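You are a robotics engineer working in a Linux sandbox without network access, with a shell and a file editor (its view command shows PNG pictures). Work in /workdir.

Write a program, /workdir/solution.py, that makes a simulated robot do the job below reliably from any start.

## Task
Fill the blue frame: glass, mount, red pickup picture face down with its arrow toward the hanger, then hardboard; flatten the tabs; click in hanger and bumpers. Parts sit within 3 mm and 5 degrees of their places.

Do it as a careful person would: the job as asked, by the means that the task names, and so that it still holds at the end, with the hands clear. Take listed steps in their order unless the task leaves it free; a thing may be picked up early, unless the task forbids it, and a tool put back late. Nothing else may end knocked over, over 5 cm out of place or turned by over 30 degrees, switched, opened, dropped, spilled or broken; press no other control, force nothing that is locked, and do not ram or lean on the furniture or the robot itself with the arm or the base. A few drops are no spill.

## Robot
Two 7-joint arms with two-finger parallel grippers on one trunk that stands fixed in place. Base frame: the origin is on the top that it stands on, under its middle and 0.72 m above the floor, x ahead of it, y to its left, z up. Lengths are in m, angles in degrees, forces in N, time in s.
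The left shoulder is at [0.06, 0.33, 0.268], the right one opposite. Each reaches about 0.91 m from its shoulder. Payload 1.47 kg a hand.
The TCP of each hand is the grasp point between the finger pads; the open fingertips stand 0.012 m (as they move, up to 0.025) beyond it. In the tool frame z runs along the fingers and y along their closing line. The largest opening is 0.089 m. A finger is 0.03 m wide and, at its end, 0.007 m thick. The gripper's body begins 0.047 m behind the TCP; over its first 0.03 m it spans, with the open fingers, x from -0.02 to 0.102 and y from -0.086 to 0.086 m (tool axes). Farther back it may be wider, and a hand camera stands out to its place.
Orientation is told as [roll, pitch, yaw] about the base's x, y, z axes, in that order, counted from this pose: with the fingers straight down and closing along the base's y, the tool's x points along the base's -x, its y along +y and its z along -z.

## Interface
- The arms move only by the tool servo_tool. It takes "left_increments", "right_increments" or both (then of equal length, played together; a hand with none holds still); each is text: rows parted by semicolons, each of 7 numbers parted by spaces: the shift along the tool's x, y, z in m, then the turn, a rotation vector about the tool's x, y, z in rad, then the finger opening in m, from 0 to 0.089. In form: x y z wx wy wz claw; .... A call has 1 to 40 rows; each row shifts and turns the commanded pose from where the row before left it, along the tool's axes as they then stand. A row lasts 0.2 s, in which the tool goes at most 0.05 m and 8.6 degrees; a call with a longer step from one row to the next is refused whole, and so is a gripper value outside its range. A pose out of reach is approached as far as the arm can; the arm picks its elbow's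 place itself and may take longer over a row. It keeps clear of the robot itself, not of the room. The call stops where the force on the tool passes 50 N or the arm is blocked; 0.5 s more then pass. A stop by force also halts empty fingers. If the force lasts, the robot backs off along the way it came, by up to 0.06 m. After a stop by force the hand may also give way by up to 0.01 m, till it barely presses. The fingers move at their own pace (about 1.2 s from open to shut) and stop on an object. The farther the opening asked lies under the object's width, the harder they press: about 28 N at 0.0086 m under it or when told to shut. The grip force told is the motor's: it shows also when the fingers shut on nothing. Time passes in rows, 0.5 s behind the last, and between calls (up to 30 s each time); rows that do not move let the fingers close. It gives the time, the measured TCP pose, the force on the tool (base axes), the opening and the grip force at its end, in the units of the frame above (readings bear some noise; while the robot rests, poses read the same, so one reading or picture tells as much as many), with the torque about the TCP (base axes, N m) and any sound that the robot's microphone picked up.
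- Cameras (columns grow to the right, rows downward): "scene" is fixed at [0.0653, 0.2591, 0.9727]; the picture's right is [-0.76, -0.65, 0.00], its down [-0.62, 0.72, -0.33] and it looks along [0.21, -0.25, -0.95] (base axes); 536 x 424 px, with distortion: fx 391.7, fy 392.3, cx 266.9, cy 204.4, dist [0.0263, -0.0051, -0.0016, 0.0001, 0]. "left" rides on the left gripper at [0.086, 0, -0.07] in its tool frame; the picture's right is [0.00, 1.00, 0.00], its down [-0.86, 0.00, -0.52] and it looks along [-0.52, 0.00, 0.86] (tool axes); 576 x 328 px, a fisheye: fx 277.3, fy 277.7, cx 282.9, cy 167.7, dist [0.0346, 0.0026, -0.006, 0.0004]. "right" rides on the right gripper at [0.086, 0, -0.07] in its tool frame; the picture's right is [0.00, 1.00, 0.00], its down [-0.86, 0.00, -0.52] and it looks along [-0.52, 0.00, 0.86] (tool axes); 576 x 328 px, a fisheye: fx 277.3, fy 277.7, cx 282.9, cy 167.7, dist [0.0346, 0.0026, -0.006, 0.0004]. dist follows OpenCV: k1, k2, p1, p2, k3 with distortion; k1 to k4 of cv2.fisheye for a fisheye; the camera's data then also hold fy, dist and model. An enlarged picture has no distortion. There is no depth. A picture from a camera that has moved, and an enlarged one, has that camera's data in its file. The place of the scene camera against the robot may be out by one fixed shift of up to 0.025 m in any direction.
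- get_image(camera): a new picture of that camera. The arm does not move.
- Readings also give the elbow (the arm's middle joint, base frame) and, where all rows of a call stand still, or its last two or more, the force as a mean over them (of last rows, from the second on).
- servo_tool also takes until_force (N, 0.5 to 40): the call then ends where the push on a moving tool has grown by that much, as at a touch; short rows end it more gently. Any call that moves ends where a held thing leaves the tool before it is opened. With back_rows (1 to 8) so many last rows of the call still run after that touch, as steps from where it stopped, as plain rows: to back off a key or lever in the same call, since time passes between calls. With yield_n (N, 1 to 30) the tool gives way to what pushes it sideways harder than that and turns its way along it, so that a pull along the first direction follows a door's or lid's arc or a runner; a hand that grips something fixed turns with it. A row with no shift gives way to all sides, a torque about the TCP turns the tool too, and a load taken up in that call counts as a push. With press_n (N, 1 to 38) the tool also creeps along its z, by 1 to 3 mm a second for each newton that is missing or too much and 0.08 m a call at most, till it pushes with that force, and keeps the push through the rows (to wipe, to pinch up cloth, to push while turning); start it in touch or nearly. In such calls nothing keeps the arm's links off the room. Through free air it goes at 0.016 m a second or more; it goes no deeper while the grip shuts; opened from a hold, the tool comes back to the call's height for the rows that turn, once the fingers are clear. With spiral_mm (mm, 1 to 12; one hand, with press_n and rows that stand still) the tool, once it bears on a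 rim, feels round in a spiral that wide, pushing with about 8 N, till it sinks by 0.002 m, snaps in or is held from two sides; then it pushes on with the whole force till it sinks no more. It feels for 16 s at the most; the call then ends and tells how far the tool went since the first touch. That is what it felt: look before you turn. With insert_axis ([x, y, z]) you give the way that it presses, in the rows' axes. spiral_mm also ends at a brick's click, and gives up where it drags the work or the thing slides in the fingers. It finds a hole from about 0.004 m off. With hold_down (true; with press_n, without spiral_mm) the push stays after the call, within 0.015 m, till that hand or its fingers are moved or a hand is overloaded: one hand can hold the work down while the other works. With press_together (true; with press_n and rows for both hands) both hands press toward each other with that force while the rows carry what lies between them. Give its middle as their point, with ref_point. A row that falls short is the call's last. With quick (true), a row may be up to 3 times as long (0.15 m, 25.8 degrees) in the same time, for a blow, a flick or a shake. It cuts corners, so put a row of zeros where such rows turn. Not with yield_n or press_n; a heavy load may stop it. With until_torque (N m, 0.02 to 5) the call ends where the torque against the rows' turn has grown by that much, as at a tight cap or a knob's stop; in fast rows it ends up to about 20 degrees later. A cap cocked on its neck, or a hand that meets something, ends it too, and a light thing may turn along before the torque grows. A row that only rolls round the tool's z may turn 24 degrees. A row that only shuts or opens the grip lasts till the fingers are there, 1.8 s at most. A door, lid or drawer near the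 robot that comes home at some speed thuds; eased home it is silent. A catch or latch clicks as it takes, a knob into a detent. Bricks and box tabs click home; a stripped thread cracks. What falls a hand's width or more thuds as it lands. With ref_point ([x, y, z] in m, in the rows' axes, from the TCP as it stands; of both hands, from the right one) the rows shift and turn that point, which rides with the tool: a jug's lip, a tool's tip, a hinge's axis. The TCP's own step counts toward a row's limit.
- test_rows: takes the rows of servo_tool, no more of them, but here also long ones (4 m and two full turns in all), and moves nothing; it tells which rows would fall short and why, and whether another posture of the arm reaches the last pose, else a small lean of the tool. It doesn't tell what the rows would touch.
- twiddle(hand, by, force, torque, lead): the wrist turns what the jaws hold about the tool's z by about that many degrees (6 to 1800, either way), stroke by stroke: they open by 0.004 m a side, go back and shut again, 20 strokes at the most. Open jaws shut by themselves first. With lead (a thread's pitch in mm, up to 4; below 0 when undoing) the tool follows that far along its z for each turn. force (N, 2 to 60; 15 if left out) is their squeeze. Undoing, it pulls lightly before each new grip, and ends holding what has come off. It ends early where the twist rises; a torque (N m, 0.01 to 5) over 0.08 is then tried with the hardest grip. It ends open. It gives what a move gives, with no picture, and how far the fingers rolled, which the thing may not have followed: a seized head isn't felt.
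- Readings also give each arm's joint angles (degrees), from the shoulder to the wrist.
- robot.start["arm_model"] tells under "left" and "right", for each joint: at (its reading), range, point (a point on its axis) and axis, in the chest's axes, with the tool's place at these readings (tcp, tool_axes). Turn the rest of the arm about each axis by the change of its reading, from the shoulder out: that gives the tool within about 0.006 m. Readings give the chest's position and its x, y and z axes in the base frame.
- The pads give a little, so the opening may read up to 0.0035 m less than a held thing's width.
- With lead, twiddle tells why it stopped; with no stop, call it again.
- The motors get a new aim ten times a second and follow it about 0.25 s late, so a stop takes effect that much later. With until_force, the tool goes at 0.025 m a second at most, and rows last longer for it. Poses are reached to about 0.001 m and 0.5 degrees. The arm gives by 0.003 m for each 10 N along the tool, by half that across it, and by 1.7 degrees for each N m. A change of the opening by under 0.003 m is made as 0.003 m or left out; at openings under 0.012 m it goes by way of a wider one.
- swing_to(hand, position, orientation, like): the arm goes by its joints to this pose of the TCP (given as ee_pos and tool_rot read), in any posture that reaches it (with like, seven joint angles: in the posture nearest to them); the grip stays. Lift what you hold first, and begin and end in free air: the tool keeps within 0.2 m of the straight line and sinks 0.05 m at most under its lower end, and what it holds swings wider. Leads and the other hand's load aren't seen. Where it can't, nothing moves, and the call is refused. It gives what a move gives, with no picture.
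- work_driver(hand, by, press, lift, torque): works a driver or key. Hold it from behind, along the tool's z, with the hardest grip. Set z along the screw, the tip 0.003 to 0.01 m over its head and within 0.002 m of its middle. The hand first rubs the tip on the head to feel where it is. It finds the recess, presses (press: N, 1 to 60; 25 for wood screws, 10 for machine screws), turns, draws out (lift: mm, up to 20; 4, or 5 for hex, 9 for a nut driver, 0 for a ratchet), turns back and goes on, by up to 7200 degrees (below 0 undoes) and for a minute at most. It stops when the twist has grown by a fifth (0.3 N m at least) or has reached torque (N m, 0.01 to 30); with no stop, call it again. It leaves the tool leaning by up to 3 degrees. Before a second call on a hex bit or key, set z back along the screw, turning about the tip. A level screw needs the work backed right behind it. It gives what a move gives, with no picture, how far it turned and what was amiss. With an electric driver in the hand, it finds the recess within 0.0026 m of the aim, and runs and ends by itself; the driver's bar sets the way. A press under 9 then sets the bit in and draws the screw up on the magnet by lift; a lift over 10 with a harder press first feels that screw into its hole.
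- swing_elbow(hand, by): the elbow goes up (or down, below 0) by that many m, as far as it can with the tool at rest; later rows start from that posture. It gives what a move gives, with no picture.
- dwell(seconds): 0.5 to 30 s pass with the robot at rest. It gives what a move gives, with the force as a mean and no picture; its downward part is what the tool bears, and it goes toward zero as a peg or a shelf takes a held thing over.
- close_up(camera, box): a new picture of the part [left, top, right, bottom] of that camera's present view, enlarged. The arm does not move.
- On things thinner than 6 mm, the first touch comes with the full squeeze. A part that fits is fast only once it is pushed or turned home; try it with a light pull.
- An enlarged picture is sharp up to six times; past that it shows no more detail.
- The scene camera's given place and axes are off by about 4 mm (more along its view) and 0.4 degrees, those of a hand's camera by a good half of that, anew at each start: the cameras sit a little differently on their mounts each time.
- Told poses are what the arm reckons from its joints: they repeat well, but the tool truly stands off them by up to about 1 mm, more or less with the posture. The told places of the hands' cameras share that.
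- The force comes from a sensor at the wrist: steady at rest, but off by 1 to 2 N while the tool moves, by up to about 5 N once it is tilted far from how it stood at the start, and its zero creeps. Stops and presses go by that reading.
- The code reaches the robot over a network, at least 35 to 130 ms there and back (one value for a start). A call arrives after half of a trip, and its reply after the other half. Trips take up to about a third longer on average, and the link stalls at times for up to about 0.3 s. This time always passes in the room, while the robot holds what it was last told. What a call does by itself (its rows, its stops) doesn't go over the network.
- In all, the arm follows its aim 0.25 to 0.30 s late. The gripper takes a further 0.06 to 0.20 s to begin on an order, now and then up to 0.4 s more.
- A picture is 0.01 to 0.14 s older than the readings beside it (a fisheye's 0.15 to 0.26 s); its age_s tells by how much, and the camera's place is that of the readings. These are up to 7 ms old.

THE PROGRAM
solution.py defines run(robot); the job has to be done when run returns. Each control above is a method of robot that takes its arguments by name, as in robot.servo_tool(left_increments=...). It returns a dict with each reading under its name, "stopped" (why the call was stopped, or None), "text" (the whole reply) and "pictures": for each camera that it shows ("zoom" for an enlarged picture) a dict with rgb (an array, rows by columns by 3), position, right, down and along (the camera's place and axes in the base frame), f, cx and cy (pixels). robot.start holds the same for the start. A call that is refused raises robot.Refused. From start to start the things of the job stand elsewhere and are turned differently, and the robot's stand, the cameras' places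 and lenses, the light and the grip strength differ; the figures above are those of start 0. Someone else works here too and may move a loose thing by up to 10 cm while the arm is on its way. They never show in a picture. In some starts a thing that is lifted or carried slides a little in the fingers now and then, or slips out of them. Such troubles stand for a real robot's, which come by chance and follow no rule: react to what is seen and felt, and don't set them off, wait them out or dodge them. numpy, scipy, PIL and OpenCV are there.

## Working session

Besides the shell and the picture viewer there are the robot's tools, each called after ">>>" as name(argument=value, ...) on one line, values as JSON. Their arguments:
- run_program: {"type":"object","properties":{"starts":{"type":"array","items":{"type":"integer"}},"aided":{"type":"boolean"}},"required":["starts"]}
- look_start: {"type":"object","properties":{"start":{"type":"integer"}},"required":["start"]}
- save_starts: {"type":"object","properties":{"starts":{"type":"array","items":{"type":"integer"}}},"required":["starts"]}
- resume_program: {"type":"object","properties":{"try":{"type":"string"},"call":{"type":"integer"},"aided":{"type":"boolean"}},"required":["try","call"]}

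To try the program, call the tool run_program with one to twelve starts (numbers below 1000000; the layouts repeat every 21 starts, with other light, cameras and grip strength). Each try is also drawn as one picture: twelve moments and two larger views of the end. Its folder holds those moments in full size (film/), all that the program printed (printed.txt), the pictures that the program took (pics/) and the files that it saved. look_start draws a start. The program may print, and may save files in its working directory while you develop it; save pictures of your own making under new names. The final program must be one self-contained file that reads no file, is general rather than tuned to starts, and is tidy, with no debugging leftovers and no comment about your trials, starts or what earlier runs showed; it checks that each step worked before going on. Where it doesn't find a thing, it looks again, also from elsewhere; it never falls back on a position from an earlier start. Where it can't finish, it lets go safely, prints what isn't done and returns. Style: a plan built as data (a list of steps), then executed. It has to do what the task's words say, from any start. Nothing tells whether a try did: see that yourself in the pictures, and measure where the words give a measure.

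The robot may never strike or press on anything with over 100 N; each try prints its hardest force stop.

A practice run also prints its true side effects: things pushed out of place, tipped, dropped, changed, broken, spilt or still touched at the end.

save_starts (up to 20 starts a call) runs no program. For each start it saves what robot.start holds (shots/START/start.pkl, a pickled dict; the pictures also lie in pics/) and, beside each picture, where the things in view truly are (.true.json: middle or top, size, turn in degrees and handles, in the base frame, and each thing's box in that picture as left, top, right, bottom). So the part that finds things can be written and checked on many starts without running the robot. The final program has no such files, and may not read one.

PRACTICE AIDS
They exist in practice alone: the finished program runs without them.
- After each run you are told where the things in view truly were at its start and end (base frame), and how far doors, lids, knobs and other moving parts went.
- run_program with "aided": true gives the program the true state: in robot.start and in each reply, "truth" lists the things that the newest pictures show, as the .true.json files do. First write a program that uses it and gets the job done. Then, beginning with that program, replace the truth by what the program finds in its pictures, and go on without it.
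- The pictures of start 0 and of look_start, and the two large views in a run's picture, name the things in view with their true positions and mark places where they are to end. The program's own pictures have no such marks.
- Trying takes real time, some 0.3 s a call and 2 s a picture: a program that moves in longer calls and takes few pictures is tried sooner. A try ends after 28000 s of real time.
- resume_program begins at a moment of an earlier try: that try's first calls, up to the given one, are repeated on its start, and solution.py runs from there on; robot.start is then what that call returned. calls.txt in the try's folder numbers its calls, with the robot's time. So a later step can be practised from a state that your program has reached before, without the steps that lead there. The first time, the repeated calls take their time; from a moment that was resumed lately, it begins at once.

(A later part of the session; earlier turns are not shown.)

```bash
cd /workdir && cat w/parts.py w/final.py w/dev.py w/main_dev.py w/build.py w/m4.py
```

```text
# Where fingers close on a part: the hand's yaws, the point between the fingertips and the part's width there.
Pinch = collections.namedtuple("Pinch", "yaws point width")
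ANY_YAW = range(0, 360, 15)
# By kind and roll: the pinch that leads on to the seat, and the one that serves only to carry the part into the open.
PINCHES = {("bumper", 0): [Pinch(ANY_YAW, (0, 0, 0.0015), 0.014)],
           ("bumper", 90): [Pinch((-90,), (0, -0.004, -0.0165), 0.0046), Pinch((90, -90), (0, -0.004, 0.0045), 0.014)],
           ("bumper", 180): [Pinch(ANY_YAW, (0, 0, 0.001), 0.0046)],
           ("hanger", 0): [Pinch((0, 180), (0, 0, 0.0015), 0.012), Pinch((90, -90), (0, 0, 0.0015), 0.044)],
           ("hanger", 90): [Pinch((-90,), (0, -0.003, 0.0045), 0.044), Pinch((90,), (0, -0.003, 0.0045), 0.044),
                            *(Pinch((0, 180), (x, -0.003, 0.0015), 0.015) for x in (0.016, -0.016))],
           ("hanger", 180): [Pinch((90, -90), (0, 0, 0.006), 0.044), Pinch((0, 180), (0, 0, 0.006), 0.012)]}
# The hand's pitch, and where along the fingers' width the part then sits.
LEANS = [(0, 0), (0, 0.009), (0, -0.009)] + [(-side * pitch, side * offset) for pitch in (15, 22, 30)
                                             for offset in (0.01, 0.004) for side in (1, -1)]
MEETINGS = [(0.33, 0, 0.13), (0.38, 0, 0.2), (0.42, 0, 0.28)]
# Each seat's kind of part, its place in the frame, the number of its holes and a way along the wood.
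SEATS = {"hanger": ("hanger", HOLES[4:].mean(0), (4, 5), X),
         **{f"bumper {k + 1}": ("bumper", HOLES[k], (k,), -X * np.sign(HOLES[k, 0])) for k in range(4)}}
# Offsets at which the pegs are tried, along and across the camera's line of sight.
PEG_SEARCH = np.array([(0, 0, 0), (-1.7, 0, 0), (1.7, 0, 0), (0, 1.5, 0), (0, -1.5, 0), (-3.4, 0, 0), (3.4, 0, 0)]) / 1000


def grips(pinch, roll, leans=LEANS):
    """Tool poses, in a part's frame, at which the fingers close on it."""
    rest = turn(X, -roll)
    for pitch, offset in leans if pinch.point[2] > 0 else leans[:1]:
        corner = (0.015 - abs(offset)) * abs(math.sin(math.radians(pitch)))
        for yaw in pinch.yaws:
            yield placed(rest @ downward(yaw, pitch), [offset, 0, fingertip(pinch.width)], pinch.point + rest[:, 2] * max(0, corner - 0.002))


def sweep(tool, opening, height):
    """How far the fingers stand out toward each bearing, below a height."""
    balls = moved_balls(tool, finger_balls(opening))
    low = balls[balls[:, 2] - balls[:, 3] < height]
    return np.max(low[:, :3] @ np.array([heading(yaw) for yaw in ANY_YAW]).T + low[:, 3:], axis=0, initial=-1.0)


def promising(options, part, opening, touches):
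    """The grips that may miss what the fingers have met, as (height, sweep), the likeliest first."""
    if not touches:
        return options
    heights, sweeps = zip(*touches)
    chances = [np.clip(np.min(sweeps, 0) - sweep(part @ grip, opening, max(heights)), 0, 0.006).sum() for grip in options]
    return [options[k] for k in np.argsort(-np.round(chances, 2), kind="stable") if chances[k] > 0.006]


def opening_for(width):
    return width + (0.014 if width > 0.01 else 0.0075)


def drawn_back(tool, distance):
    return tool @ pose(-Z * distance)


def by_the_head(arm):
    return arm.held[2, 2] < -0.7 and arm.width < 0.02


class Parts(Tabs):
    """Clicks the hanger and the bumpers into the frame."""

    def list_parts(self):
        """Notes where the loose parts may lie."""
        views, self.views = self.views or self.survey(self.arms), []
        fixtures = [box for name, box in self.things.items() if name.startswith("slot")] + ROBOT_BODY
        taken = [(self.frame @ pose(SEATS[name][1]), np.array([0.022 * (name == "hanger"), 0, 0])) for name in self.seated]
        self.things = {name: box for name, box in self.things.items() if not name.startswith("loose")}
        self.spots = {}
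        for kind in PARTS:
            def likelihood(spot):
                ball, on_frame = np.array([[*spot[0], 0.012]]), np.all(np.abs(apply(inverse(self.frame), spot[0])[:2]) < FRAME_HALF)
                possible = box_gap(ball, fixtures + taken) > 0 and ball_gap(ball, self.bases) > -0.008 and on_frame == (spot[0][2] > 0.01)
                return possible * spot[1] * 0.5 ** sum(np.linalg.norm(spot[0] - place) < 0.02 for place in self.barren)
            spots = sorted(spot_parts(kind, views) + spot_parts(kind, views, self.frame, (0.14, 0.14)), key=likelihood, reverse=True)
            missing = sum(seat[0] == kind for name, seat in SEATS.items() if name not in self.seated)
            self.spots[kind] = [place for place, _ in filter(likelihood, spots[:missing])]
            log('SPOTS', kind, [(np.round(s[0] * 1000).astype(int).tolist(), round(float(likelihood(s)), 2)) for s in spots[:missing + 2]])  #DEV
            for k, place in enumerate(self.spots[kind]):
                self.things[f"loose {kind} {k}"] = (pose(place), np.array([0.005, 0.005, 0.015]))

    def examine(self, kind, spot):
        """Looks at a spot from three sides; gives the roll and pose of the part there, or None."""
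        def from_sides(arm):
            arm.grip(OPEN)
            views, first = [], azimuth(spot - arm.shoulder) + 180
            for pitch in (0, -15, 0):
                def novelty(yaw):
                    return min([110] + [abs(wrap(yaw - azimuth(view.camera[:3, 2]))) for view in views]) - 0.1 * abs(wrap(yaw - first))
                angles = [(yaw, pitch + steeper) for yaw in sorted(ANY_YAW, key=novelty, reverse=True) for steeper in (0, 15, -15)]
                views.append(arm.look(spot + Z * 0.008, 0.04, 0.19, angles))
            return views
        return find_part(kind, self.with_either_arm(spot, from_sides), spot)

    def take(self, arm, kind, roll, part, width, options, touches, blockers=()):
        """Closes a hand on a part that lies on the bench or in the other hand."""
        opening = opening_for(width)
        own = [name for name, (at, _) in self.things.items() if name.startswith("loose") and np.hypot(*(at - part)[:2, 3]) < 0.018]
        spare = own + ["frame"] * bool(part[2, 3] > FRAME_HEIGHT)
        leeway = (0.003, 0.003, 0, 0, 0, 0 if kind == "bumper" and roll != 90 else 3)
        arm.grip(opening)
        for _ in range(6):
            grip = arm.approach(promising(options, part, opening, touches),
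                                lambda grip: [drawn_back(part @ grip, back) for back in (0.045, 0)], arm.clear_of(opening, spare, margin=0.002))
            view, hands = arm.zoom(part[:3, 3], 0.04), [*blockers, (fingers(opening), arm.tool)]
            before = part  #DEV
            part = fit(PARTS[kind], [view], part, leeway, rest_axes(part, roll), hands)[0]
            log('HOVER', arm.side, kind, round(1000 * evidence(PARTS[kind], [view], part, hands)), six(inverse(before) @ part))  #DEV
            require(evidence(PARTS[kind], [view], part, hands) > 0.5 * LEAST_EVIDENCE[kind], f"the {kind} is no longer there")
            arm.feel(part @ grip, step=0.003)
            log('DOWN', six(inverse(part @ grip) @ arm.tool))  #DEV
            if (inverse(arm.tool) @ part @ grip)[2, 3] < 0.0032:
                break
            height = apply(arm.tool, TIP)[2] + 0.002
            touches.append((height, sweep(arm.tool, opening, height)))
            arm.move(drawn_back(part @ grip, 0.045))
        else:
            raise NoWay(f"something is in the fingers' way at the {kind}")
        arm.grip(0.0)
        log('WIDTH', arm.width * 1000)  #DEV
        if not 0.7 * width < arm.width < width + 0.002:
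            arm.grip(opening)
            raise Trouble(f"the fingers did not close on the {kind}")
        arm.holds, arm.held = kind, inverse(arm.tool) @ part
        arm.held[1, 3] = inverse(grip)[1, 3]
        for name in own:
            del self.things[name]
        return arm

    def check_part(self, arm):
        """Measures how the part sits in the fingers; gives the camera's line of sight to it."""
        part = arm.tool @ arm.held
        view, hand = arm.zoom(part[:3, 3], 0.03), [(fingers(arm.width), arm.tool)]
        axes = pose(apply(part, [0, 0, 0.004]), arm.tool[:3, :3])
        seen, share = fit(PARTS[arm.holds], [view], part, (0.003, 0, 0, 0, 1.5 * (arm.holds == "hanger"), 0), axes, hand)
        log('HELD', arm.holds, round(share, 2), round(1000 * evidence(PARTS[arm.holds], [view], seen, hand)), six(inverse(axes) @ seen @ inverse(part) @ axes))  #DEV
        require(share > 0.3, f"the {arm.holds} does not show in the fingers")
        arm.held = inverse(arm.tool) @ seen
        return unit(seen[:3, 3] - view.eye)

    def pick_part(self, kind):
        """Lifts a loose part; gives the arm, and whether its pinch leads on to the seat."""
        if self.spots is None or not self.spots[kind]:
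            self.list_parts()
        spots, self.spots = self.spots, None
        require(spots[kind], f"no {kind} is in sight")
        spot = spots[kind].pop(0)
        found = self.examine(kind, spot)
        if found is None:
            self.barren.append(spot)
            raise Trouble(f"no {kind} is where one seemed to be")
        (roll, part), touches = found, []
        for number, pinch in enumerate(PINCHES[kind, roll]):
            with contextlib.suppress(NoWay):
                arm = self.with_either_arm(spot, lambda arm: self.take(arm, kind, roll, part, pinch.width, list(grips(pinch, roll)), touches))
                arm.move(drawn_back(arm.aim, 0.045), step=0.012)
                self.spots = spots
                return arm, number == 0
        raise Trouble(f"the {kind} is out of the fingers' reach")

    def set_down(self, arm):
        """Lays the held part on the hardboard, where either hand can take it from any side."""
        kind, opening = arm.holds, opening_for(arm.width)
        roll = min((0, 90, 180, 270), key=lambda roll: rest_axes(arm.held, roll)[2, 2])

        def plan(yaw):
            return [placed(turn(Z, yaw) @ turn(X, roll), [0, 0, 0.0015], self.frame[:3, 3] + Z * lift) @ inverse(arm.held)
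                    for lift in (0.05, 0.02, -0.002)]
        arm.other.park()
        over, low, deep = plan(arm.approach(ANY_YAW, plan, arm.clear_of(opening, spare=["frame"], load=False)))
        arm.move(low)
        arm.feel(deep, force=2)
        arm.grip(opening)
        arm.holds = None
        arm.move(over, step=0.012)
        if self.spots is not None:
            self.spots[kind].insert(0, self.frame[:3, 3])

    def meeting(self, giver):
        """The giver's pose from which the other hand gets its part by the head, and that hand's grips; or None."""
        taker, pinch = giver.other, PINCHES[giver.holds, 0][0]
        for place, lean in itertools.product(MEETINGS, (45, 60, 30, 88, 75)):
            tool = placed(downward(-90 * giver.sign, -lean), giver.held[:3, 3], place)
            part = tool @ giver.held
            joints = giver.posture_for([tool, drawn_back(tool, 0.06)], giver.clear_of(giver.width))
            if part[2, 2] > -0.1 and joints is not None:
                clear = taker.clear_of(opening_for(pinch.width), other=(joints, giver.width), margin=0.008)
                options = [grip for grip in grips(pinch, 0, LEANS[:1])
                           if taker.posture_for([drawn_back(part @ grip, back) for back in (0.045, 0)], clear) is not None]
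                if options:
                    return tool, options
        return None

    def hand_over(self, giver):
        """Passes a part to the other hand, which takes it by the head; tells whether there was a way."""
        taker, kind = giver.other, giver.holds
        taker.park()
        meeting = self.meeting(giver)
        if meeting is None:
            return False
        giver.approach(meeting[:1], lambda at: [at, drawn_back(at, 0.06)], giver.clear_of(giver.width))
        self.check_part(giver)
        self.take(taker, kind, 0, giver.tool @ giver.held, PINCHES[kind, 0][0].width, meeting[1], [], [(fingers(giver.width), giver.tool)])
        giver.grip(giver.width + 0.014)
        giver.holds = None
        giver.move(drawn_back(giver.aim, 0.06), step=0.015)
        giver.park()
        return True

    def fetch_part(self, kind):
        """Gets a part into a hand, held by its head with the pegs ahead; gives that arm."""
        for _ in range(3):
            arm, leads_on = self.pick_part(kind)
            if by_the_head(arm):
                return arm
            if leads_on and self.hand_over(arm):
                return arm.other
            self.set_down(arm)
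        raise Trouble(f"the {kind} cannot be taken by its head")

    def seat(self, name, yaw):
        return self.frame @ pose(SEATS[name][1], turn(Z, yaw))

    def inserting(self, arm, name, yaw):
        """Tool poses: to see the hole from, over the wood beside it, over the hole, home, and drawn back."""
        home = self.seat(name, yaw) @ inverse(arm.held)
        over = shifted(home, Z * (PEG + 0.004))
        peek = shifted(home, Z * 0.03 - 0.012 * heading(azimuth(home[:3, 0])))
        return [peek, shifted(over, self.frame[:3, :3] @ SEATS[name][3] * 0.008), over, home, drawn_back(home, 0.04)]

    def find_seat(self, arm, name):
        """Shifts the frame's pose so that the seat's nearest hole lies where the hand's camera sees it."""
        eye = apply(inverse(self.frame) @ arm.tool, CAMERA_MOUNT[:3, 3])
        number = min(SEATS[name][2], key=lambda number: np.linalg.norm(HOLES[number] - eye))
        hole = apply(self.frame, HOLES[number])
        view = arm.zoom(hole, 0.03)
        pixel = find_hole(view, self.frame, number)
        require(pixel is not None, f"the hole for the {name} does not show")
        log('HOLE', (view.on_plane(pixel, hole) - hole) * 1000)  #DEV
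        self.set_frame(shifted(self.frame, view.on_plane(pixel, hole) - hole))

    def insert(self, arm, name):
        """Lets the held part's pegs down into their holes, and leaves it there."""
        kind, opening, clicks = arm.holds, opening_for(arm.width), self.clicks
        self.see_frame(arm)
        self.check_part(arm)
        yaws = sorted(PINCHES[kind, 0][0].yaws, key=lambda yaw: gap(arm.aim, self.inserting(arm, name, yaw)[0])[1])
        yaw = arm.approach(yaws, lambda yaw: self.inserting(arm, name, yaw), arm.clear_of(opening, spare=["frame"], load=False))
        self.find_seat(arm, name)
        sight = self.check_part(arm)
        _, beside, over, _, _ = self.inserting(arm, name, yaw)
        arm.move(shifted(beside, Z * 0.006))
        require(arm.feel(shifted(beside, -Z * 0.012), force=2), f"the {kind} does not come down on the frame")
        level = arm.tool[2, 3]
        error = level - (over[2, 3] - 0.004)
        arm.held = inverse(arm.tool) @ shifted(arm.tool @ arm.held, -error * sight / sight[2])
        arm.move(shifted(arm.aim, Z * 0.004))
        _, _, over, home, away = self.inserting(arm, name, yaw)
        log('LEVEL', round(error * 1000, 1))  #DEV
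        for slip in PEG_SEARCH:
            arm.settle(shifted(over, turn(Z, azimuth(sight)) @ slip), apply(arm.held, [0, 0, -PEG]))
            miss = (apply(arm.tool @ arm.held, [0, 0, -PEG]) - self.seat(name, yaw)[:3, 3]) @ turn(Z, azimuth(sight)) * 1000  #DEV
            arm.feel(at_height(arm.aim, home[2, 3]))
            first = level - arm.tool[2, 3]  #DEV
            if level - arm.tool[2, 3] < 0.004:
                arm.press(10)
            entered = level - arm.tool[2, 3] > 0.0035
            log('PEG', miss[:2], round(first * 1000, 1), round((level - arm.tool[2, 3]) * 1000, 1), 'sight', round(math.degrees(math.acos(-sight[2]))))  #DEV
            if entered:
                break
            arm.back_off(Z * 0.009)
        else:
            raise Trouble(f"the {kind} does not go into its seat")
        arm.grip(opening)
        arm.holds, self.seated[name] = None, clicks
        arm.back_off(away[:3, 3] - home[:3, 3])

    def press_home(self, arm, name):
        """Presses on a part that stands in its seat till it clicks."""
        def plan(yaw):
            return [placed(downward(yaw), TIP, apply(self.seat(name, 0), Z * (PART_TOP + lift))) for lift in (0.025, 0.008, -0.004)]
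        kind, clicks = SEATS[name][0], self.seated[name]
        yaws = sorted(azimuth(self.frame[:3, 0]) + np.array(PINCHES[kind, 0][0].yaws), key=lambda yaw: gap(arm.aim, plan(yaw)[0])[1])
        arm.grip(0.0)
        over, low, deep = plan(arm.approach(yaws, plan, arm.clear_of(0.0, spare=["frame"])))
        arm.move(low)
        if not arm.feel(deep):
            self.spots = None
            del self.seated[name]
            raise Trouble(f"the {name} is not in its seat")
        log('TOP', round((arm.tool[2, 3] - deep[2, 3] - 0.004) * 1000, 1))  #DEV
        for force in (25, 35, 43):
            arm.bear_down(force)
            log('PRESS', force, arm.force, self.clicks - clicks)  #DEV
            if self.clicks > clicks:
                break
        arm.back_off(over[:3, 3] - arm.aim[:3, 3])
        require(self.clicks > clicks, f"the {name} does not click")

    def click_in(self, name):
        kind = SEATS[name][0]
        if name in self.seated:
            self.with_either_arm(self.seat(name, 0)[:3, 3], lambda arm: (self.see_frame(arm), self.press_home(arm, name)))
        else:
            arm = next((arm for arm in self.arms if arm.holds == kind), None) or self.fetch_part(kind)
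            self.insert(arm, name)
            self.press_home(arm, name)


class Job(Parts):
    """Works through a plan, and gets over troubles where it can."""

    def recover(self, regrip):
        """Notes what the hands still hold, draws them back, and puts down a part that is badly held."""
        for arm in self.arms:
            if arm.holds and arm.width < 0.0006:
                log('LOST', arm.holds)  #DEV
                arm.holds, self.spots = None, None
            if gap(arm.aim, arm.rest)[0] > 0.01:
                with contextlib.suppress(Trouble):
                    arm.back_off(-0.04 * arm.aim[:3, 2])
        for arm in self.arms:
            if arm.holds in PARTS and (regrip or not by_the_head(arm)):
                self.set_down(arm)

    def clear_hands(self):
        for arm in self.arms:
            arm.park()
            arm.grip(OPEN)

    def attempt(self, step, *things):
        """Carries out one step; gives what was wrong in the end, or None."""
        complaint = None
        for count in range(ATTEMPTS):
            try:
                if complaint:
                    self.recover(regrip=count > 1)
                step(self, *things)
                return None
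            except (Trouble, self.robot.Refused) as trouble:
                complaint = str(trouble)
                log('TROUBLE', complaint, 'call', self.robot.n, [f.name for f in traceback.extract_tb(trouble.__traceback__)][1:])  #DEV
        return complaint


ATTEMPTS = 5
PLAN = [("find the frame", Job.find_frame),
        ("measure the right camera", Job.calibrate, "right"),
        ("measure the left camera", Job.calibrate, "left"),
        ("find the sheets", Job.find_sheets),
        ("find the hanger and the bumpers", Job.list_parts),
        *((f"lay in the {name}", Job.lay_sheet, name) for name in THICKNESS),
        ("flatten the tabs", Job.flatten_tabs),
        *((f"click in the {name}", Job.click_in, name) for name in SEATS),
        ("take the hands away", Job.clear_hands)]


ARM_MODEL = {'left': {'at': [61.67, -30.41, -24.45, 125.7, -12.21, 82.55, -138.11], 'range': [[-175.0, 175.0], [-116.0, 118.0], [-175.0, 175.0], [-3.0, 181.0], [-175.0, 175.0], [-95.0, 178.0], [-175.0, 175.0]], 'point': [[0.06, 0.33, 0.0], [0.06, 0.33, 0.0], [-0.0104, 0.4605, 0.2527], [0.0283, 0.4346, 0.2769], [0.2995, 0.2136, 0.3078], [0.2995, 0.2136, 0.3078], [0.3562, 0.1629, 0.2109]], 'axis': [[0.0, 0.0, -1.0], [0.8802, 0.4745, 0.0], [0.2402, -0.4455, -0.8625], [0.6319, 0.7462, -0.2095], [-0.7386, 0.6617, 0.1291], [0.6673, 0.7448, 0.0002], [-0.0005, 0.0002, 1.0]], 'slides': [False, False, False, False, False, False, False], 'tcp': [0.3562, 0.1628, 0.0611], 'tool_axes': [[-1.0, -0.0005, -0.0005], [-0.0005, 1.0, -0.0002], [0.0005, -0.0002, -1.0]]}, 'right': {'at': [63.31, -22.95, -24.49, 122.5, -9.52, 78.78, -137.59], 'range': [[-175.0, 175.0], [-116.0, 118.0], [-175.0, 175.0], [-3.0, 181.0], [-175.0, 175.0], [-95.0, 178.0], [-175.0, 175.0]], 'point': [[0.06, -0.33, 0.0], [0.06, -0.33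, 0.0], [0.0087, -0.4321, 0.2698], [0.0479, -0.4025, 0.2885], [0.3154, -0.1753, 0.2965], [0.3154, -0.1753, 0.2965], [0.3715, -0.1241, 0.1994]], 'axis': [[0.0, 0.0, 1.0], [-0.8935, 0.4491, 0.0], [-0.1751, -0.3484, 0.9208], [-0.6417, 0.7497, 0.1616], [0.7238, 0.6617, -0.1954], [-0.6748, 0.738, -0.0006], [-0.0002, -0.001, -1.0]], 'slides': [False, False, False, False, False, False, False], 'tcp': [0.3715, -0.1242, 0.0496], 'tool_axes': [[-1.0, -0.0005, 0.0002], [-0.0005, 1.0, -0.001], [-0.0002, -0.001, -1.0]]}}
import pickle,os,traceback,functools
np.set_printoptions(precision=2, suppress=True, linewidth=200)
LOG=open('log.txt','w',buffering=1)
def log(*a): print(*a,file=LOG)
def six(T): return np.r_[T[:3,3]*1000,np.degrees(rotvec(T[:3,:3]))]
class Spy:
    def __init__(s, robot, verbose=True):
        s.r=robot; s.start=dict(robot.start); s.Refused=robot.Refused; s.n=0; s.last=robot.start; s.truth=robot.start.get('truth'); s.verbose=verbose; s.tag=''
        s.start.setdefault('arm_model',ARM_MODEL)
        if 'left' not in (s.start.get('pictures') or {}) or 'right' not in s.start['pictures']:
            s.start['pictures']={h:robot.get_image(camera=h)['pictures'][h] for h in('left','right')}; s.n=2
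        pickle.dump(s.start,open('start.pkl','wb'))
    def __getattr__(s,name):
        f=getattr(s.r,name)
        def call(**kw):
            try: r=f(**kw)
            except s.Refused as e:
                log('REFUSED',name,{k:v for k,v in kw.items() if 'incre' not in k},str(e)[:300]); raise
            s.n+=1
            if 'truth' in r: s.truth=r['truth']
            if 'left_ee_pos' in r:
                s.last=r
                if s.verbose:
                  for h in ('left','right'):
                    if h+'_increments' in kw or kw.get('hand')==h or (name=='dwell'):
                        extra={k:v for k,v in kw.items() if 'incre' not in k and k not in('hand','position','orientation','like')}
                        odd={k:v for k,v in r.items() if k not in('stopped','text','t','truth','pictures','stops so far') and not k.startswith(('left','right','chest','stopped in'))}
                        st=r['stopped'] or ''
                        if 'as much as was asked' in st: st='TOUCH'
                        log('#%d %.0f %s %s'%(s.n,r['t'],name[:2],h[0]),np.array(r[h+'_ee_pos'])*1000,np.round(r[h+'_tool_rot']).astype(int),'F',np.array(r[h+'_contact_force']),'w',round(r[h+'_grip_width']*1000,1),'q',np.round(r[h+'_joint angles']).astype(int),extra or '',st,odd or '')
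            if name=='test_rows' and 'fall short' in r['text']: log('#%d'%s.n,'TEST',r['text'][r['text'].find('('):][:150])
            if name in('get_image','close_up'):
                p=list(r['pictures'].values())[0]
                pickle.dump(dict(pic=p,tag=s.tag,camera=kw['camera'],read={k:v for k,v in s.last.items() if k not in('pictures','truth')},truth=r.get('truth')),open('p%03d.pkl'%s.n,'wb'))
                if s.verbose: log('#%d'%s.n,'pic',kw['camera'],kw.get('box',''),s.tag)
            return r
        return call
    def true(s,name):
        if not s.truth: return []
        t=s.truth['things'] if isinstance(s.truth,dict) else s.truth
        return [x for x in t if name in x['name']]
    def say(s,*names):
        for n in names:
            for x in s.true(n): log('   TRUE',x['name'],x['centre'],x.get('yaw'),x.get('tilt'),x.get('foot_top_z'),x.get('now',''))


def dump(job):
    d={k:v for k,v in job.__dict__.items() if k not in('robot','readings','left','right','arms','lenses','bases','views')}
    d['_arms']=[{k:getattr(a,k) for k in('correction','holds','held','opening')} for a in job.arms]
    return d
def run(robot):
    robot=Spy(robot); job=Job(robot); first=0
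    if RESUME:
        import base64
        first,d=pickle.loads(base64.b64decode(RESUME))
        for a,s in zip(job.arms,d.pop('_arms')): a.__dict__.update(s)
        job.__dict__.update(d)
    for k,(name,*step) in enumerate(PLAN):
        if k<first: continue
        log('STEP',k,name,'call',robot.n,'t',robot.last['t']); robot.tag=name
        pickle.dump((k,dump(job)),open('state%02d.pkl'%k,'wb'))
        try: bad=job.attempt(*step)
        except Exception as e:
            log(traceback.format_exc()); bad=repr(e)
        if bad: print('FAILED',name,bad); break
    log('END calls',robot.n)
# build.py [RUN STEP] : development build, optionally resuming at a step of a run
import sys,base64,glob,re,os
src=''.join(open(f'/workdir/w/{f}.py').read() for f in ('core','see','arm','job','parts','final','dev'))
res=None
if len(sys.argv)>2:
    d=sorted(glob.glob(f'/workdir/runs/*{sys.argv[1]}'))[-1]; k=int(sys.argv[2])
    res=base64.b64encode(open(f'{d}/state{k:02d}.pkl','rb').read()).decode()
    L=open(d+'/log.txt').read().split('\n'); l=[l for l in L if l.startswith(f'STEP {k} ')][0]
    n=int(re.search(r'call (\d+)',l).group(1))
    end=[l for l in L if l.startswith('END calls')]
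    total=len(open(d+'/calls.txt').read().strip().split('\n'))
    off=total-int(end[0].split()[2]) if end else int(os.environ.get('OFF',0))
    print(os.path.basename(d),l.strip(),'=> resume call',n+off)
src+=f'\nRESUME={res!r}\n'+open(os.environ.get('MAIN','/workdir/w/main_dev.py')).read()
open('/workdir/solution.py','w').write(src); compile(src,'s','exec')
import sys; A=sys.argv[1:]; sys.argv=sys.argv[:1]; __name__='x'
exec(open('/workdir/w/m1.py').read())
def attempt(job,kind,roll,part,spare):
    for k,pinch in enumerate(PINCHES[kind,roll]):
        for a in job.nearest_first(part[:3,3]):
            a.other.park(); op=opening_for(pinch.width); a.grip(op); opts=list(grips(pinch,roll))
            try: p=a.approach(opts,lambda p:[drawn_back(part@p,b) for b in (.045,0)],a.clear_of(op,spare,margin=0.002))
            except NoWay: continue
            i=[o is p for o in opts].index(True)//len(pinch.yaws)
            return '%s%s%d/%d'%(kind[0],a.side[0].upper(),k,i)
    return 'FAIL'
for n in map(int,A):
    job,T=world(n); P=[t for t in T if 'hanger' in t['name']][:1]+[t for t in T if 'bumper' in t['name']][:4]
    for k,t in enumerate(P): job.things['loose %d'%k]=(pose([*t['centre'][:2],0]),np.array([0.005,0.005,0.015]))
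    out=[]; t0=time.time()
    for k,t in enumerate(P):
        kind=t['name'].split()[1]; c=np.array(t['centre'])
        for flip in ((0,180) if t['tilt']==90 else (0,)):
            out.append(attempt(job,kind,t['tilt'],placed(turn(Z,t['yaw']+flip)@turn(X,t['tilt']),[0,0,0.0015],c),['loose %d'%k]))
        del job.things['loose %d'%k]
    print(n,out,'%.0fs'%(time.time()-t0),flush=True)
```

```bash
cd /workdir && cat w/see.py
```

```text
# --------------------------------------------------------------------------- shapes and their edges
class Shape:
    """Upright convex prisms, each (outline, low, high), with points along their edges."""

    def __init__(self, spacing, *prisms):
        self.solids, rows = [], []
        for outline, low, high in prisms:
            following = np.roll(outline, -1, axis=0)
            sides = [unit([b[1] - a[1], a[0] - b[0], 0]) for a, b in zip(outline, following)]
            self.solids.append((np.array([*sides, Z, -Z]), np.r_[np.sum(np.array(sides)[:, :2] * outline, 1), high, -low]))
            for k, (a, b) in enumerate(zip(outline, following)):
                for start, end, neighbour, sharp in (((*a, high), (*b, high), Z, True), ((*a, low), (*b, low), -Z, True),
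                                                     ((*a, low), (*a, high), sides[k - 1], len(outline) == 4)):
                    run = np.subtract(end, start)
                    count = math.ceil(np.linalg.norm(run) / spacing)
                    rows += [[*(start + run * (i + 0.5) / count), *(run / count), *sides[k], *neighbour, sharp]
                             for i in range(count)]
        self.points, self.runs, self.face, self.neighbour, self.sharp = np.hsplit(np.array(rows), [3, 6, 9, 12])

    def hides(self, points, eye):
        hidden = np.zeros(len(points), bool)
        for normals, offsets in self.solids:
            slope = (eye - points) @ normals.T + 1e-12
            cross = (offsets - 5e-5 - points @ normals.T) / slope
            hidden |= np.where(slope < 0, cross, 0).max(1) < np.where(slope > 0, cross, 1).min(1)
        return hidden

    def edges(self, at, view, blockers=()):
        """The edge points that show in a view, and the piece of edge that each stands for."""
        eye = apply(inverse(at), view.eye)
        one, two = (np.sum(normals * (eye - self.points), 1) > 0 for normals in (self.face, self.neighbour))
        shown = (one ^ two) | (one & two & (self.sharp[:, 0] > 0))
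        shown[shown] = ~self.hides(self.points[shown], eye)
        points, runs = apply(at, self.points[shown]), self.runs[shown] @ at[:3, :3].T
        keep = view.inside(view.project(points), 4)
        for shape, place in blockers:
            keep &= ~shape.hides(apply(inverse(place), points), apply(inverse(place), view.eye))
        return points[keep], runs[keep]


def slab(length, width, low, high, middle=(0, 0)):
    return np.array([[-1, -1], [1, -1], [1, 1], [-1, 1]]) * [length / 2, width / 2] + middle, low, high


def rod(radius, low, high, x=0.0, sides=32):
    return np.array([heading(360 * k / sides)[:2] * radius + [x, 0] for k in range(sides)]), low, high


def edge_profiles(view, pixels, along, reach):
    """How clearly an edge (0 to 1) runs along `along`, at half pixels up to `reach` across it."""
    across = along[:, ::-1] * [1, -1]
    grid = pixels[:, None] + across[:, None] * np.arange(-reach, reach + 0.1, 0.5)[:, None]
    colours = np.mean([view.sample(grid + along[:, None] * side) for side in (-2, -1, 0, 1, 2)], axis=0)
    change = np.linalg.norm(gaussian_filter1d(np.log(colours + 20), 1.6, axis=1, order=1), axis=2)
    return change / (maximum_filter1d(change, 9, axis=1) + 0.012)


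def fit(shape, views, start, leeway, axes=None, blockers=()):
    """Moves a shape till its edges lie on edges in the views; gives its pose and the share that does.

    `leeway` holds the likely shifts (m) and turns (degrees) about the given axes."""
    axes = pose(start[:3, 3]) if axes is None else axes
    twists = np.diag(np.r_[leeway[:3], np.radians(leeway[3:])])[np.array(leeway) > 0]
    size, chance = len(twists), np.random.default_rng(0)

    def moved(amounts):
        return axes @ nudge(amounts @ twists) @ inverse(axes) @ start
    amounts, share = np.zeros(size), 0.0
    for spread in (1.0, 0.3, 0.08):
        at, seen = moved(amounts), []
        for view in views:
            points, runs = shape.edges(at, view, blockers)
            if len(points) < 4:
                continue
            pixels = view.project(points)
            along = view.project(points + runs / 2) - view.project(points - runs / 2)
            length = np.linalg.norm(along, axis=1) + 1e-9
            along /= length[:, None]
            shifts = [view.project(apply(moved(amounts + 0.01 * one) @ inverse(at), points)) - pixels for one in np.eye(size)]
            seen.append((view, pixels, along, length / view.scale(at[:3, 3]), 100 * np.sum(shifts * (along[:, ::-1] * [1, -1]), 2)))
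        if not seen:
            return start, 0.0
        slopes, weights = np.hstack([s[4] for s in seen]), np.hstack([s[3] for s in seen])
        reach = int(min(120, 6 + 2.5 * spread * np.linalg.norm(slopes, axis=0).max()))
        table = np.vstack([edge_profiles(*s[:3], reach) for s in seen])
        middle, scatter = np.zeros(size), np.eye(size) * spread
        for _ in range(12):
            blur = np.median(np.linalg.norm(scatter @ slopes, axis=0)) * 0.35
            soft = maximum_filter1d(table, 1 + 2 * int(blur), axis=1)
            tries = middle + chance.standard_normal((150 * size, size)) @ scatter
            columns = np.clip(np.rint(2 * (tries @ slopes + reach)).astype(int), 0, table.shape[1] - 1)
            shares = soft[np.arange(len(table)), columns] @ weights / weights.sum()
            order = np.argsort(0.004 * np.sum((amounts + tries) ** 2, 1) - shares)[:15 * size]
            middle, share = tries[order].mean(0), shares[order[0]]
            scatter = np.linalg.cholesky(np.atleast_2d(np.cov(tries[order].T)) * 1.3 + 1e-8 * np.eye(size)).T
        amounts = amounts + middle
    return moved(amounts), share


def flattened(view, plane, half, pitch):
    """The view laid onto the x-y plane of a pose (rows along y), and which of it is in the picture."""
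    x, y = np.meshgrid(*(np.arange(-round(h / pitch), round(h / pitch) + 1) * pitch for h in half))
    points = apply(plane, np.dstack([x, y, 0 * x]))
    pixels = view.project(points)
    ahead = apply(inverse(view.camera), points)
    return view.sample(pixels), view.inside(pixels) & (ahead[..., 2] > 0.3 * np.linalg.norm(ahead, axis=2)), points


def blueness(colours):
    return (colours[..., 2] - colours[..., 0]) / (colours[..., 2] + colours[..., 0] + 25)


# --------------------------------------------------------------------------- the frame
# The frame's pose has its origin in the middle of its upper side and its y toward the hanger.
FRAME_HALF = np.array([0.113, 0.088])
RECESS_HALF = np.array([0.0915, 0.0665])
RECESS_DEPTH = 0.0095
FRAME_HEIGHT = 0.02
HOLES = np.array([[0.101, 0.076, 0], [-0.101, 0.076, 0], [-0.101, -0.076, 0], [0.101, -0.076, 0],
                  [0.016, 0.077, 0], [-0.016, 0.077, 0]])
HOLE_RADII = [0.00245] * 4 + [0.00205] * 2
FRAME = Shape(0.006, slab(*2 * FRAME_HALF - 0.001, -0.017, -0.0003), slab(*2 * RECESS_HALF + 0.001, 0, 0))
# A tab's pose has its origin on the hinge and its y toward the recess.
TABS = [pose([x, y, -0.001], turn(Z, yaw)) for x, y, yaw in (
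    (0.05, 0.0665, 180), (-0.05, 0.0665, 180), (-0.0915, 0, -90), (-0.05, -0.0665, 0), (0.05, -0.0665, 0), (0.0915, 0, 90))]
BENCH = pose([0.27, 0, 0])


def spot_frame(views, around=BENCH, half=(0.35, 0.6)):
    """The frame's rough pose, either way round, from the ring of blue that it makes; or None."""
    votes, count = 0, 0
    for view in views:
        colours, seen, points = flattened(view, pose([*around[:2, 3], FRAME_HEIGHT]), half, 0.002)
        votes, count = votes + seen * (blueness(colours) > 0.19), count + seen
    blue = (votes / np.maximum(count, 1)).astype(np.float32)
    grid = np.dstack(np.meshgrid(*[np.arange(-80, 81) * 0.002] * 2))
    best = (0.3, None)
    for yaw in range(0, 180, 2):
        outside = (np.abs(grid @ turn(Z, yaw)[:2, :2]) - FRAME_HALF).max(2)
        ring, beside = (outside < 0) & (outside > -0.026), (np.abs(outside + 0.013) < 0.035) & (np.abs(outside + 0.013) > 0.017)
        match = cv2.filter2D(blue, -1, ring / ring.sum() - beside / beside.sum(), borderType=cv2.BORDER_CONSTANT)
        if match.max() > best[0]:
            best = match.max(), pose(points.reshape(-1, 3)[match.argmax()], turn(Z, yaw))
    return best[1]


def disc(inner, outer):
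    """A kernel that covers a ring with these radii in pixels."""
    steps = np.arange(-math.ceil(outer), math.ceil(outer) + 1)
    radius = np.hypot(*np.meshgrid(steps, steps))
    return ((radius >= inner) & (radius <= outer)).astype(np.uint8)


def averaged(image, kernel):
    return cv2.filter2D(image, -1, kernel / kernel.sum())


def find_hole(view, frame, number):
    """The pixel in the middle of one of the frame's holes, or None."""
    pitch = 0.00025
    colours, seen, points = flattened(view, frame @ pose(HOLES[number]), (0.009, 0.009), pitch)
    radius, shade = HOLE_RADII[number] / pitch, cv2.GaussianBlur(colours[..., 2], (0, 0), 2)
    ring = disc(radius + 7, radius + 10)
    wood = cv2.erode((seen & (blueness(cv2.GaussianBlur(colours, (0, 0), 2)) > 0.12)) * shade, ring, borderValue=0)
    contrast = 1 - averaged(shade, disc(0, 0.7 * radius)) / (wood + 1e-3)
    if contrast.max() < 0.2:
        return None
    row, column = np.unravel_index(contrast.argmax(), contrast.shape)
    near = np.hypot(*(np.indices(shade.shape) - np.array([row, column])[:, None, None])) < radius + 7
    rim, dark = averaged(shade, ring)[row, column], shade[near].min()
    weight = np.clip(((rim - shade) / (rim - dark) - 0.3) / 0.4, 0, 1) * near
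    if not 0.5 < weight.sum() / (math.pi * radius ** 2) < 1.7:
        return None
    return view.project(np.tensordot(weight, points, 2) / weight.sum())


def find_holes(view, frame):
    """The pixels of the open holes by their numbers."""
    found = {number: find_hole(view, frame, number) for number in range(len(HOLES))}
    return {number: pixel for number, pixel in found.items() if pixel is not None}


def fit_frame(view, guess, blockers=()):
    """The frame's pose near a guess, from its edges and open holes; or None."""
    frame, share = fit(FRAME, [view], guess, (0.006, 0.006, 0, 0, 0, 2), blockers=blockers)
    if share < 0.42:
        return None
    holes = find_holes(view, frame)
    if len(holes) >= 3:
        seen = apply(inverse(frame), view.on_plane(list(holes.values()), frame[:3, 3], frame[:3, 2]))
        known = HOLES[list(holes)]
        yaw = np.angle(np.vdot((known - known.mean(0)) @ [1, 1j, 0], (seen - seen.mean(0)) @ [1, 1j, 0]), deg=True)
        change = placed(turn(Z, yaw), known.mean(0), seen.mean(0))
        if np.abs(apply(change, known) - seen).max() < 0.001:
            return frame @ change
    return frame


def tab_contrast(view, tab):
    """How much the place where a flat tab ends differs from the hardboard on both sides of it."""
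    shade = np.log(flattened(view, tab @ pose([0, 0.008, 0]), (0.012, 0.002), 0.0005)[0] + 20).mean(0)
    return min(np.linalg.norm(shade[21:28].mean(0) - side.mean(0)) for side in (shade[:8], shade[-8:]))


def calibrate(sightings, frame):
    """From (view, holes) pairs: the frame's pose, the correction of the camera's mount and whether all fits."""
    doubt = np.r_[[0.02, 0.02, 0.0005, 0.01, 0.01, 0.2], [0.003] * 3, [0.005] * 3, np.tile([0.0004] * 3 + [0.0007] * 3, len(sightings))]
    frame = at_height(frame, FRAME_HEIGHT)

    def misfit(x):
        at, errors = frame @ nudge(x[:6]), []
        for (view, holes), sag in zip(sightings, x[12:].reshape(-1, 6)):
            pixels = view.project(apply(at, HOLES[list(holes)]), view.told @ nudge(x[6:12] + sag))
            errors.append((pixels - list(holes.values())) / view.scale(frame[:3, 3]))
        return np.vstack(errors).ravel()
    best = least_squares(lambda x: np.r_[misfit(x) / 0.0001, x / doubt], 0 * doubt, x_scale=doubt).x
    return frame @ nudge(best[:6]), nudge(best[6:12]), np.abs(best / doubt)[6:].max() < 4 and np.abs(misfit(best)).max() < 0.001


# --------------------------------------------------------------------------- the sheets
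# A sheet's pose has its origin in the middle of its upper edge, its x along that edge and its z up.
SHEET_LENGTH, SHEET_WIDTH = 0.18, 0.13
RACK_TOP = 0.134
THICKNESS = {"glass": 0.002, "mount": 0.0016, "picture": 0.0012, "hardboard": 0.003}
ARROW = np.array([[0, 45], [17, 15], [5.5, 15], [5.5, -28], [-5.5, -28], [-5.5, 15], [-17, 15]]) / 1000
SHEET = Shape(0.005, slab(SHEET_LENGTH, 0.002, -SHEET_WIDTH, 0))


def spot_sheets(views):
    """Rough poses of the four upright sheets, from the upper edges on which the views agree; or None."""
    fields, count = [], 0
    for view in views:
        colours, seen, points = flattened(view, shifted(BENCH, Z * RACK_TOP), (0.3, 0.55), 0.001)
        down, across = np.gradient(np.log(cv2.GaussianBlur(colours, (0, 0), 0.8) + 20), axis=(0, 1))
        field = cv2.GaussianBlur(np.dstack([np.sum(down ** 2 - across ** 2, 2), -2 * np.sum(down * across, 2)]), (0, 0), 1.5)
        field = field / (np.linalg.norm(field, axis=2, keepdims=True) + 0.001)
        fields.append(np.where(seen[..., None], field, np.nan)[::2, ::2])
        count = count + seen[::2, ::2]
    points, grid = points[::2, ::2], np.dstack(np.meshgrid(*[np.arange(-46, 47) * 0.002] * 2))
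    best = (0.25, None)
    for yaw in range(0, 180, 2):
        agreed = np.where(count > 1, np.fmin.reduce(np.array(fields) @ heading(2 * yaw)[:2]), 0).clip(0).astype(np.float32)
        line = averaged(agreed, np.clip(1 - np.abs(grid @ heading(yaw + 90)[:2]) / 0.002, 0, 1)
                        * (np.abs(grid @ heading(yaw)[:2]) < SHEET_LENGTH / 2))
        found = []
        for _ in THICKNESS:
            found.append((line.max(), pose(points.reshape(-1, 3)[line.argmax()], turn(Z, yaw))))
            line[np.abs((points - found[-1][1][:3, 3]) @ heading(yaw + 90)) < 0.015] = 0
            line[np.linalg.norm(points - found[0][1][:3, 3], axis=2) > 0.16] = 0
        if np.mean([score for score, _ in found]) > best[0]:
            best = np.mean([score for score, _ in found]), [at for _, at in found]
    return best[1]


def edge_colour(views, sheet):
    """The colour of a sheet's upper edge."""
    edge = apply(sheet, np.outer(np.linspace(-0.08, 0.08, 40), X))
    return np.median(np.vstack([view.sample(view.project(edge)[None])[0][view.inside(view.project(edge))] for view in views]), 0)


def arrow_match(view, sheet):
    """How well the face of a sheet shows an arrow toward its upper edge, and toward its lower edge."""
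    pitch = 0.001
    colours = flattened(view, sheet @ pose([0, 0, -SHEET_WIDTH / 2], basis(Z, Y)), (0.036, 0.054), pitch)[0]
    shade = np.log(colours.sum(2) + 20)
    shade -= np.median(shade, axis=1, keepdims=True)
    arrow = cv2.fillPoly(np.zeros((97, 61), np.float32), [np.rint(ARROW / pitch + [30, 48]).astype(np.int32)], -1.0)
    return [cv2.matchTemplate(shade, way, cv2.TM_CCOEFF_NORMED).max() for way in (arrow, arrow[::-1].copy())]


# --------------------------------------------------------------------------- hanger and bumpers
# Their poses have the origin where they bear on the frame, z away from the pegs and x along the hanger.
PART_TOP, PEG = 0.009, 0.006
PARTS = {"bumper": Shape(0.0012, rod(0.0069, 0, 0.0085), rod(0.0023, -PEG, 0, sides=12)),
         "hanger": Shape(0.0015, slab(0.044, 0.012, 0.006, PART_TOP), slab(0.012, 0.012, 0, 0.006, (0.016, 0)),
                         slab(0.012, 0.012, 0, 0.006, (-0.016, 0)), rod(0.0018, -PEG, 0, 0.016, 12), rod(0.0018, -PEG, 0, -0.016, 12))}
LEAST_EVIDENCE = {"bumper": 0.02, "hanger": 0.06}


def part_colour(kind, colours):
    """A measure in which white plastic or brass stands out from the bench."""
    red, green, blue = np.moveaxis(colours + 8, -1, 0)
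    if kind == "bumper":
        return np.log(np.minimum(red, blue) + 20) - 0.7 * np.abs(np.log(red / blue))
    return np.log(np.minimum(red, 1.35 * green) / blue).clip(0.55)


def spot_parts(kind, views, around=BENCH, half=(0.3, 0.55)):
    """Places on a level top where such a part may lie, with their scores, the likeliest first."""
    maps = []
    for view in views:
        colours, seen, points = flattened(view, pose(around[:3, 3] + Z * 0.009), half, 0.001)
        measure = cv2.GaussianBlur(part_colour(kind, colours), (0, 0), 1.0)
        size = 6 if kind == "bumper" else 16
        raised = cv2.morphologyEx(measure, cv2.MORPH_TOPHAT, disc(0, 13))
        blob = cv2.GaussianBlur(raised, (0, 0), 0.6 * size) - averaged(raised, disc(2 * size, 2 * size + 4))
        maps.append(np.where(cv2.erode(seen.astype(np.uint8), disc(0, size)) > 0, blob, np.inf))
    maps = np.sort(maps, axis=0)
    count = np.isfinite(maps).sum(0)
    score = np.where(count >= min(2, len(views)), np.take_along_axis(maps, (count // 3)[None], 0)[0], 0)
    peaks = (score == cv2.dilate(score, disc(0, 2 * size))) & (score > 0.01)
    order = np.argsort(-score[peaks])
    return list(zip(points[peaks][order] - Z * 0.009, score[peaks][order]))


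def evidence(shape, views, at, blockers=()):
    """The length of the shape's edges (m a view) that the views bear out, less that which they belie."""
    total = 0.0
    for view in views:
        points, runs = shape.edges(at, view, blockers)
        if len(points):
            along = view.project(points + runs / 2) - view.project(points - runs / 2)
            length = np.linalg.norm(along, axis=1) + 1e-9
            clarity = edge_profiles(view, view.project(points), along / length[:, None], 8)[:, 13:20].max(1)
            total += (clarity - 0.35) @ length / view.scale(at[:3, 3])
    return total / len(views)


def rest_axes(part, roll):
    """Axes in a part's middle whose z points away from what the part rests on."""
    return part @ pose([0, 0, 0.004], turn(X, -roll))


def find_part(kind, views, near):
    """How a part rests near a place: its roll (0 on its pegs, 90 on its side, 180 on its back) and pose; or None."""
    spots = spot_parts(kind, views, pose(near), (0.035, 0.035))
    if not spots:
        return None
    spot = min(spots, key=lambda spot: np.linalg.norm(spot[0][:2] - near[:2]) / spot[1] ** 2)[0]
    ends, sides, half = ([0], range(0, 360, 45), 0.007) if kind == "bumper" else (range(0, 180, 20), range(0, 360, 20), 0.006)
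    found = []
    for roll, height, yaws in ((0, PEG, ends), (180, PART_TOP, ends), (90, half, sides)):
        for yaw in yaws:
            start = at_height(placed(turn(Z, yaw) @ turn(X, roll), [0, 0, 0.004], spot), near[2] + height + 0.002)
            at = fit(PARTS[kind], views, start, (0.005, 0.005, 0.003, 0, 0, yaws[-1] / len(yaws) / 2))[0]
            found.append((evidence(PARTS[kind], views, at), roll, at))
    support, roll, at = max(found, key=lambda f: f[0])
    log('FOUND', kind, roll, at[:3, 3] * 1000, round(azimuth(at[:3, 0])), {r: round(1000 * max(f[0] for f in found if f[1] == r)) for r in (0, 90, 180)})  #DEV
    return (roll, at) if support > LEAST_EVIDENCE[kind] else None
```

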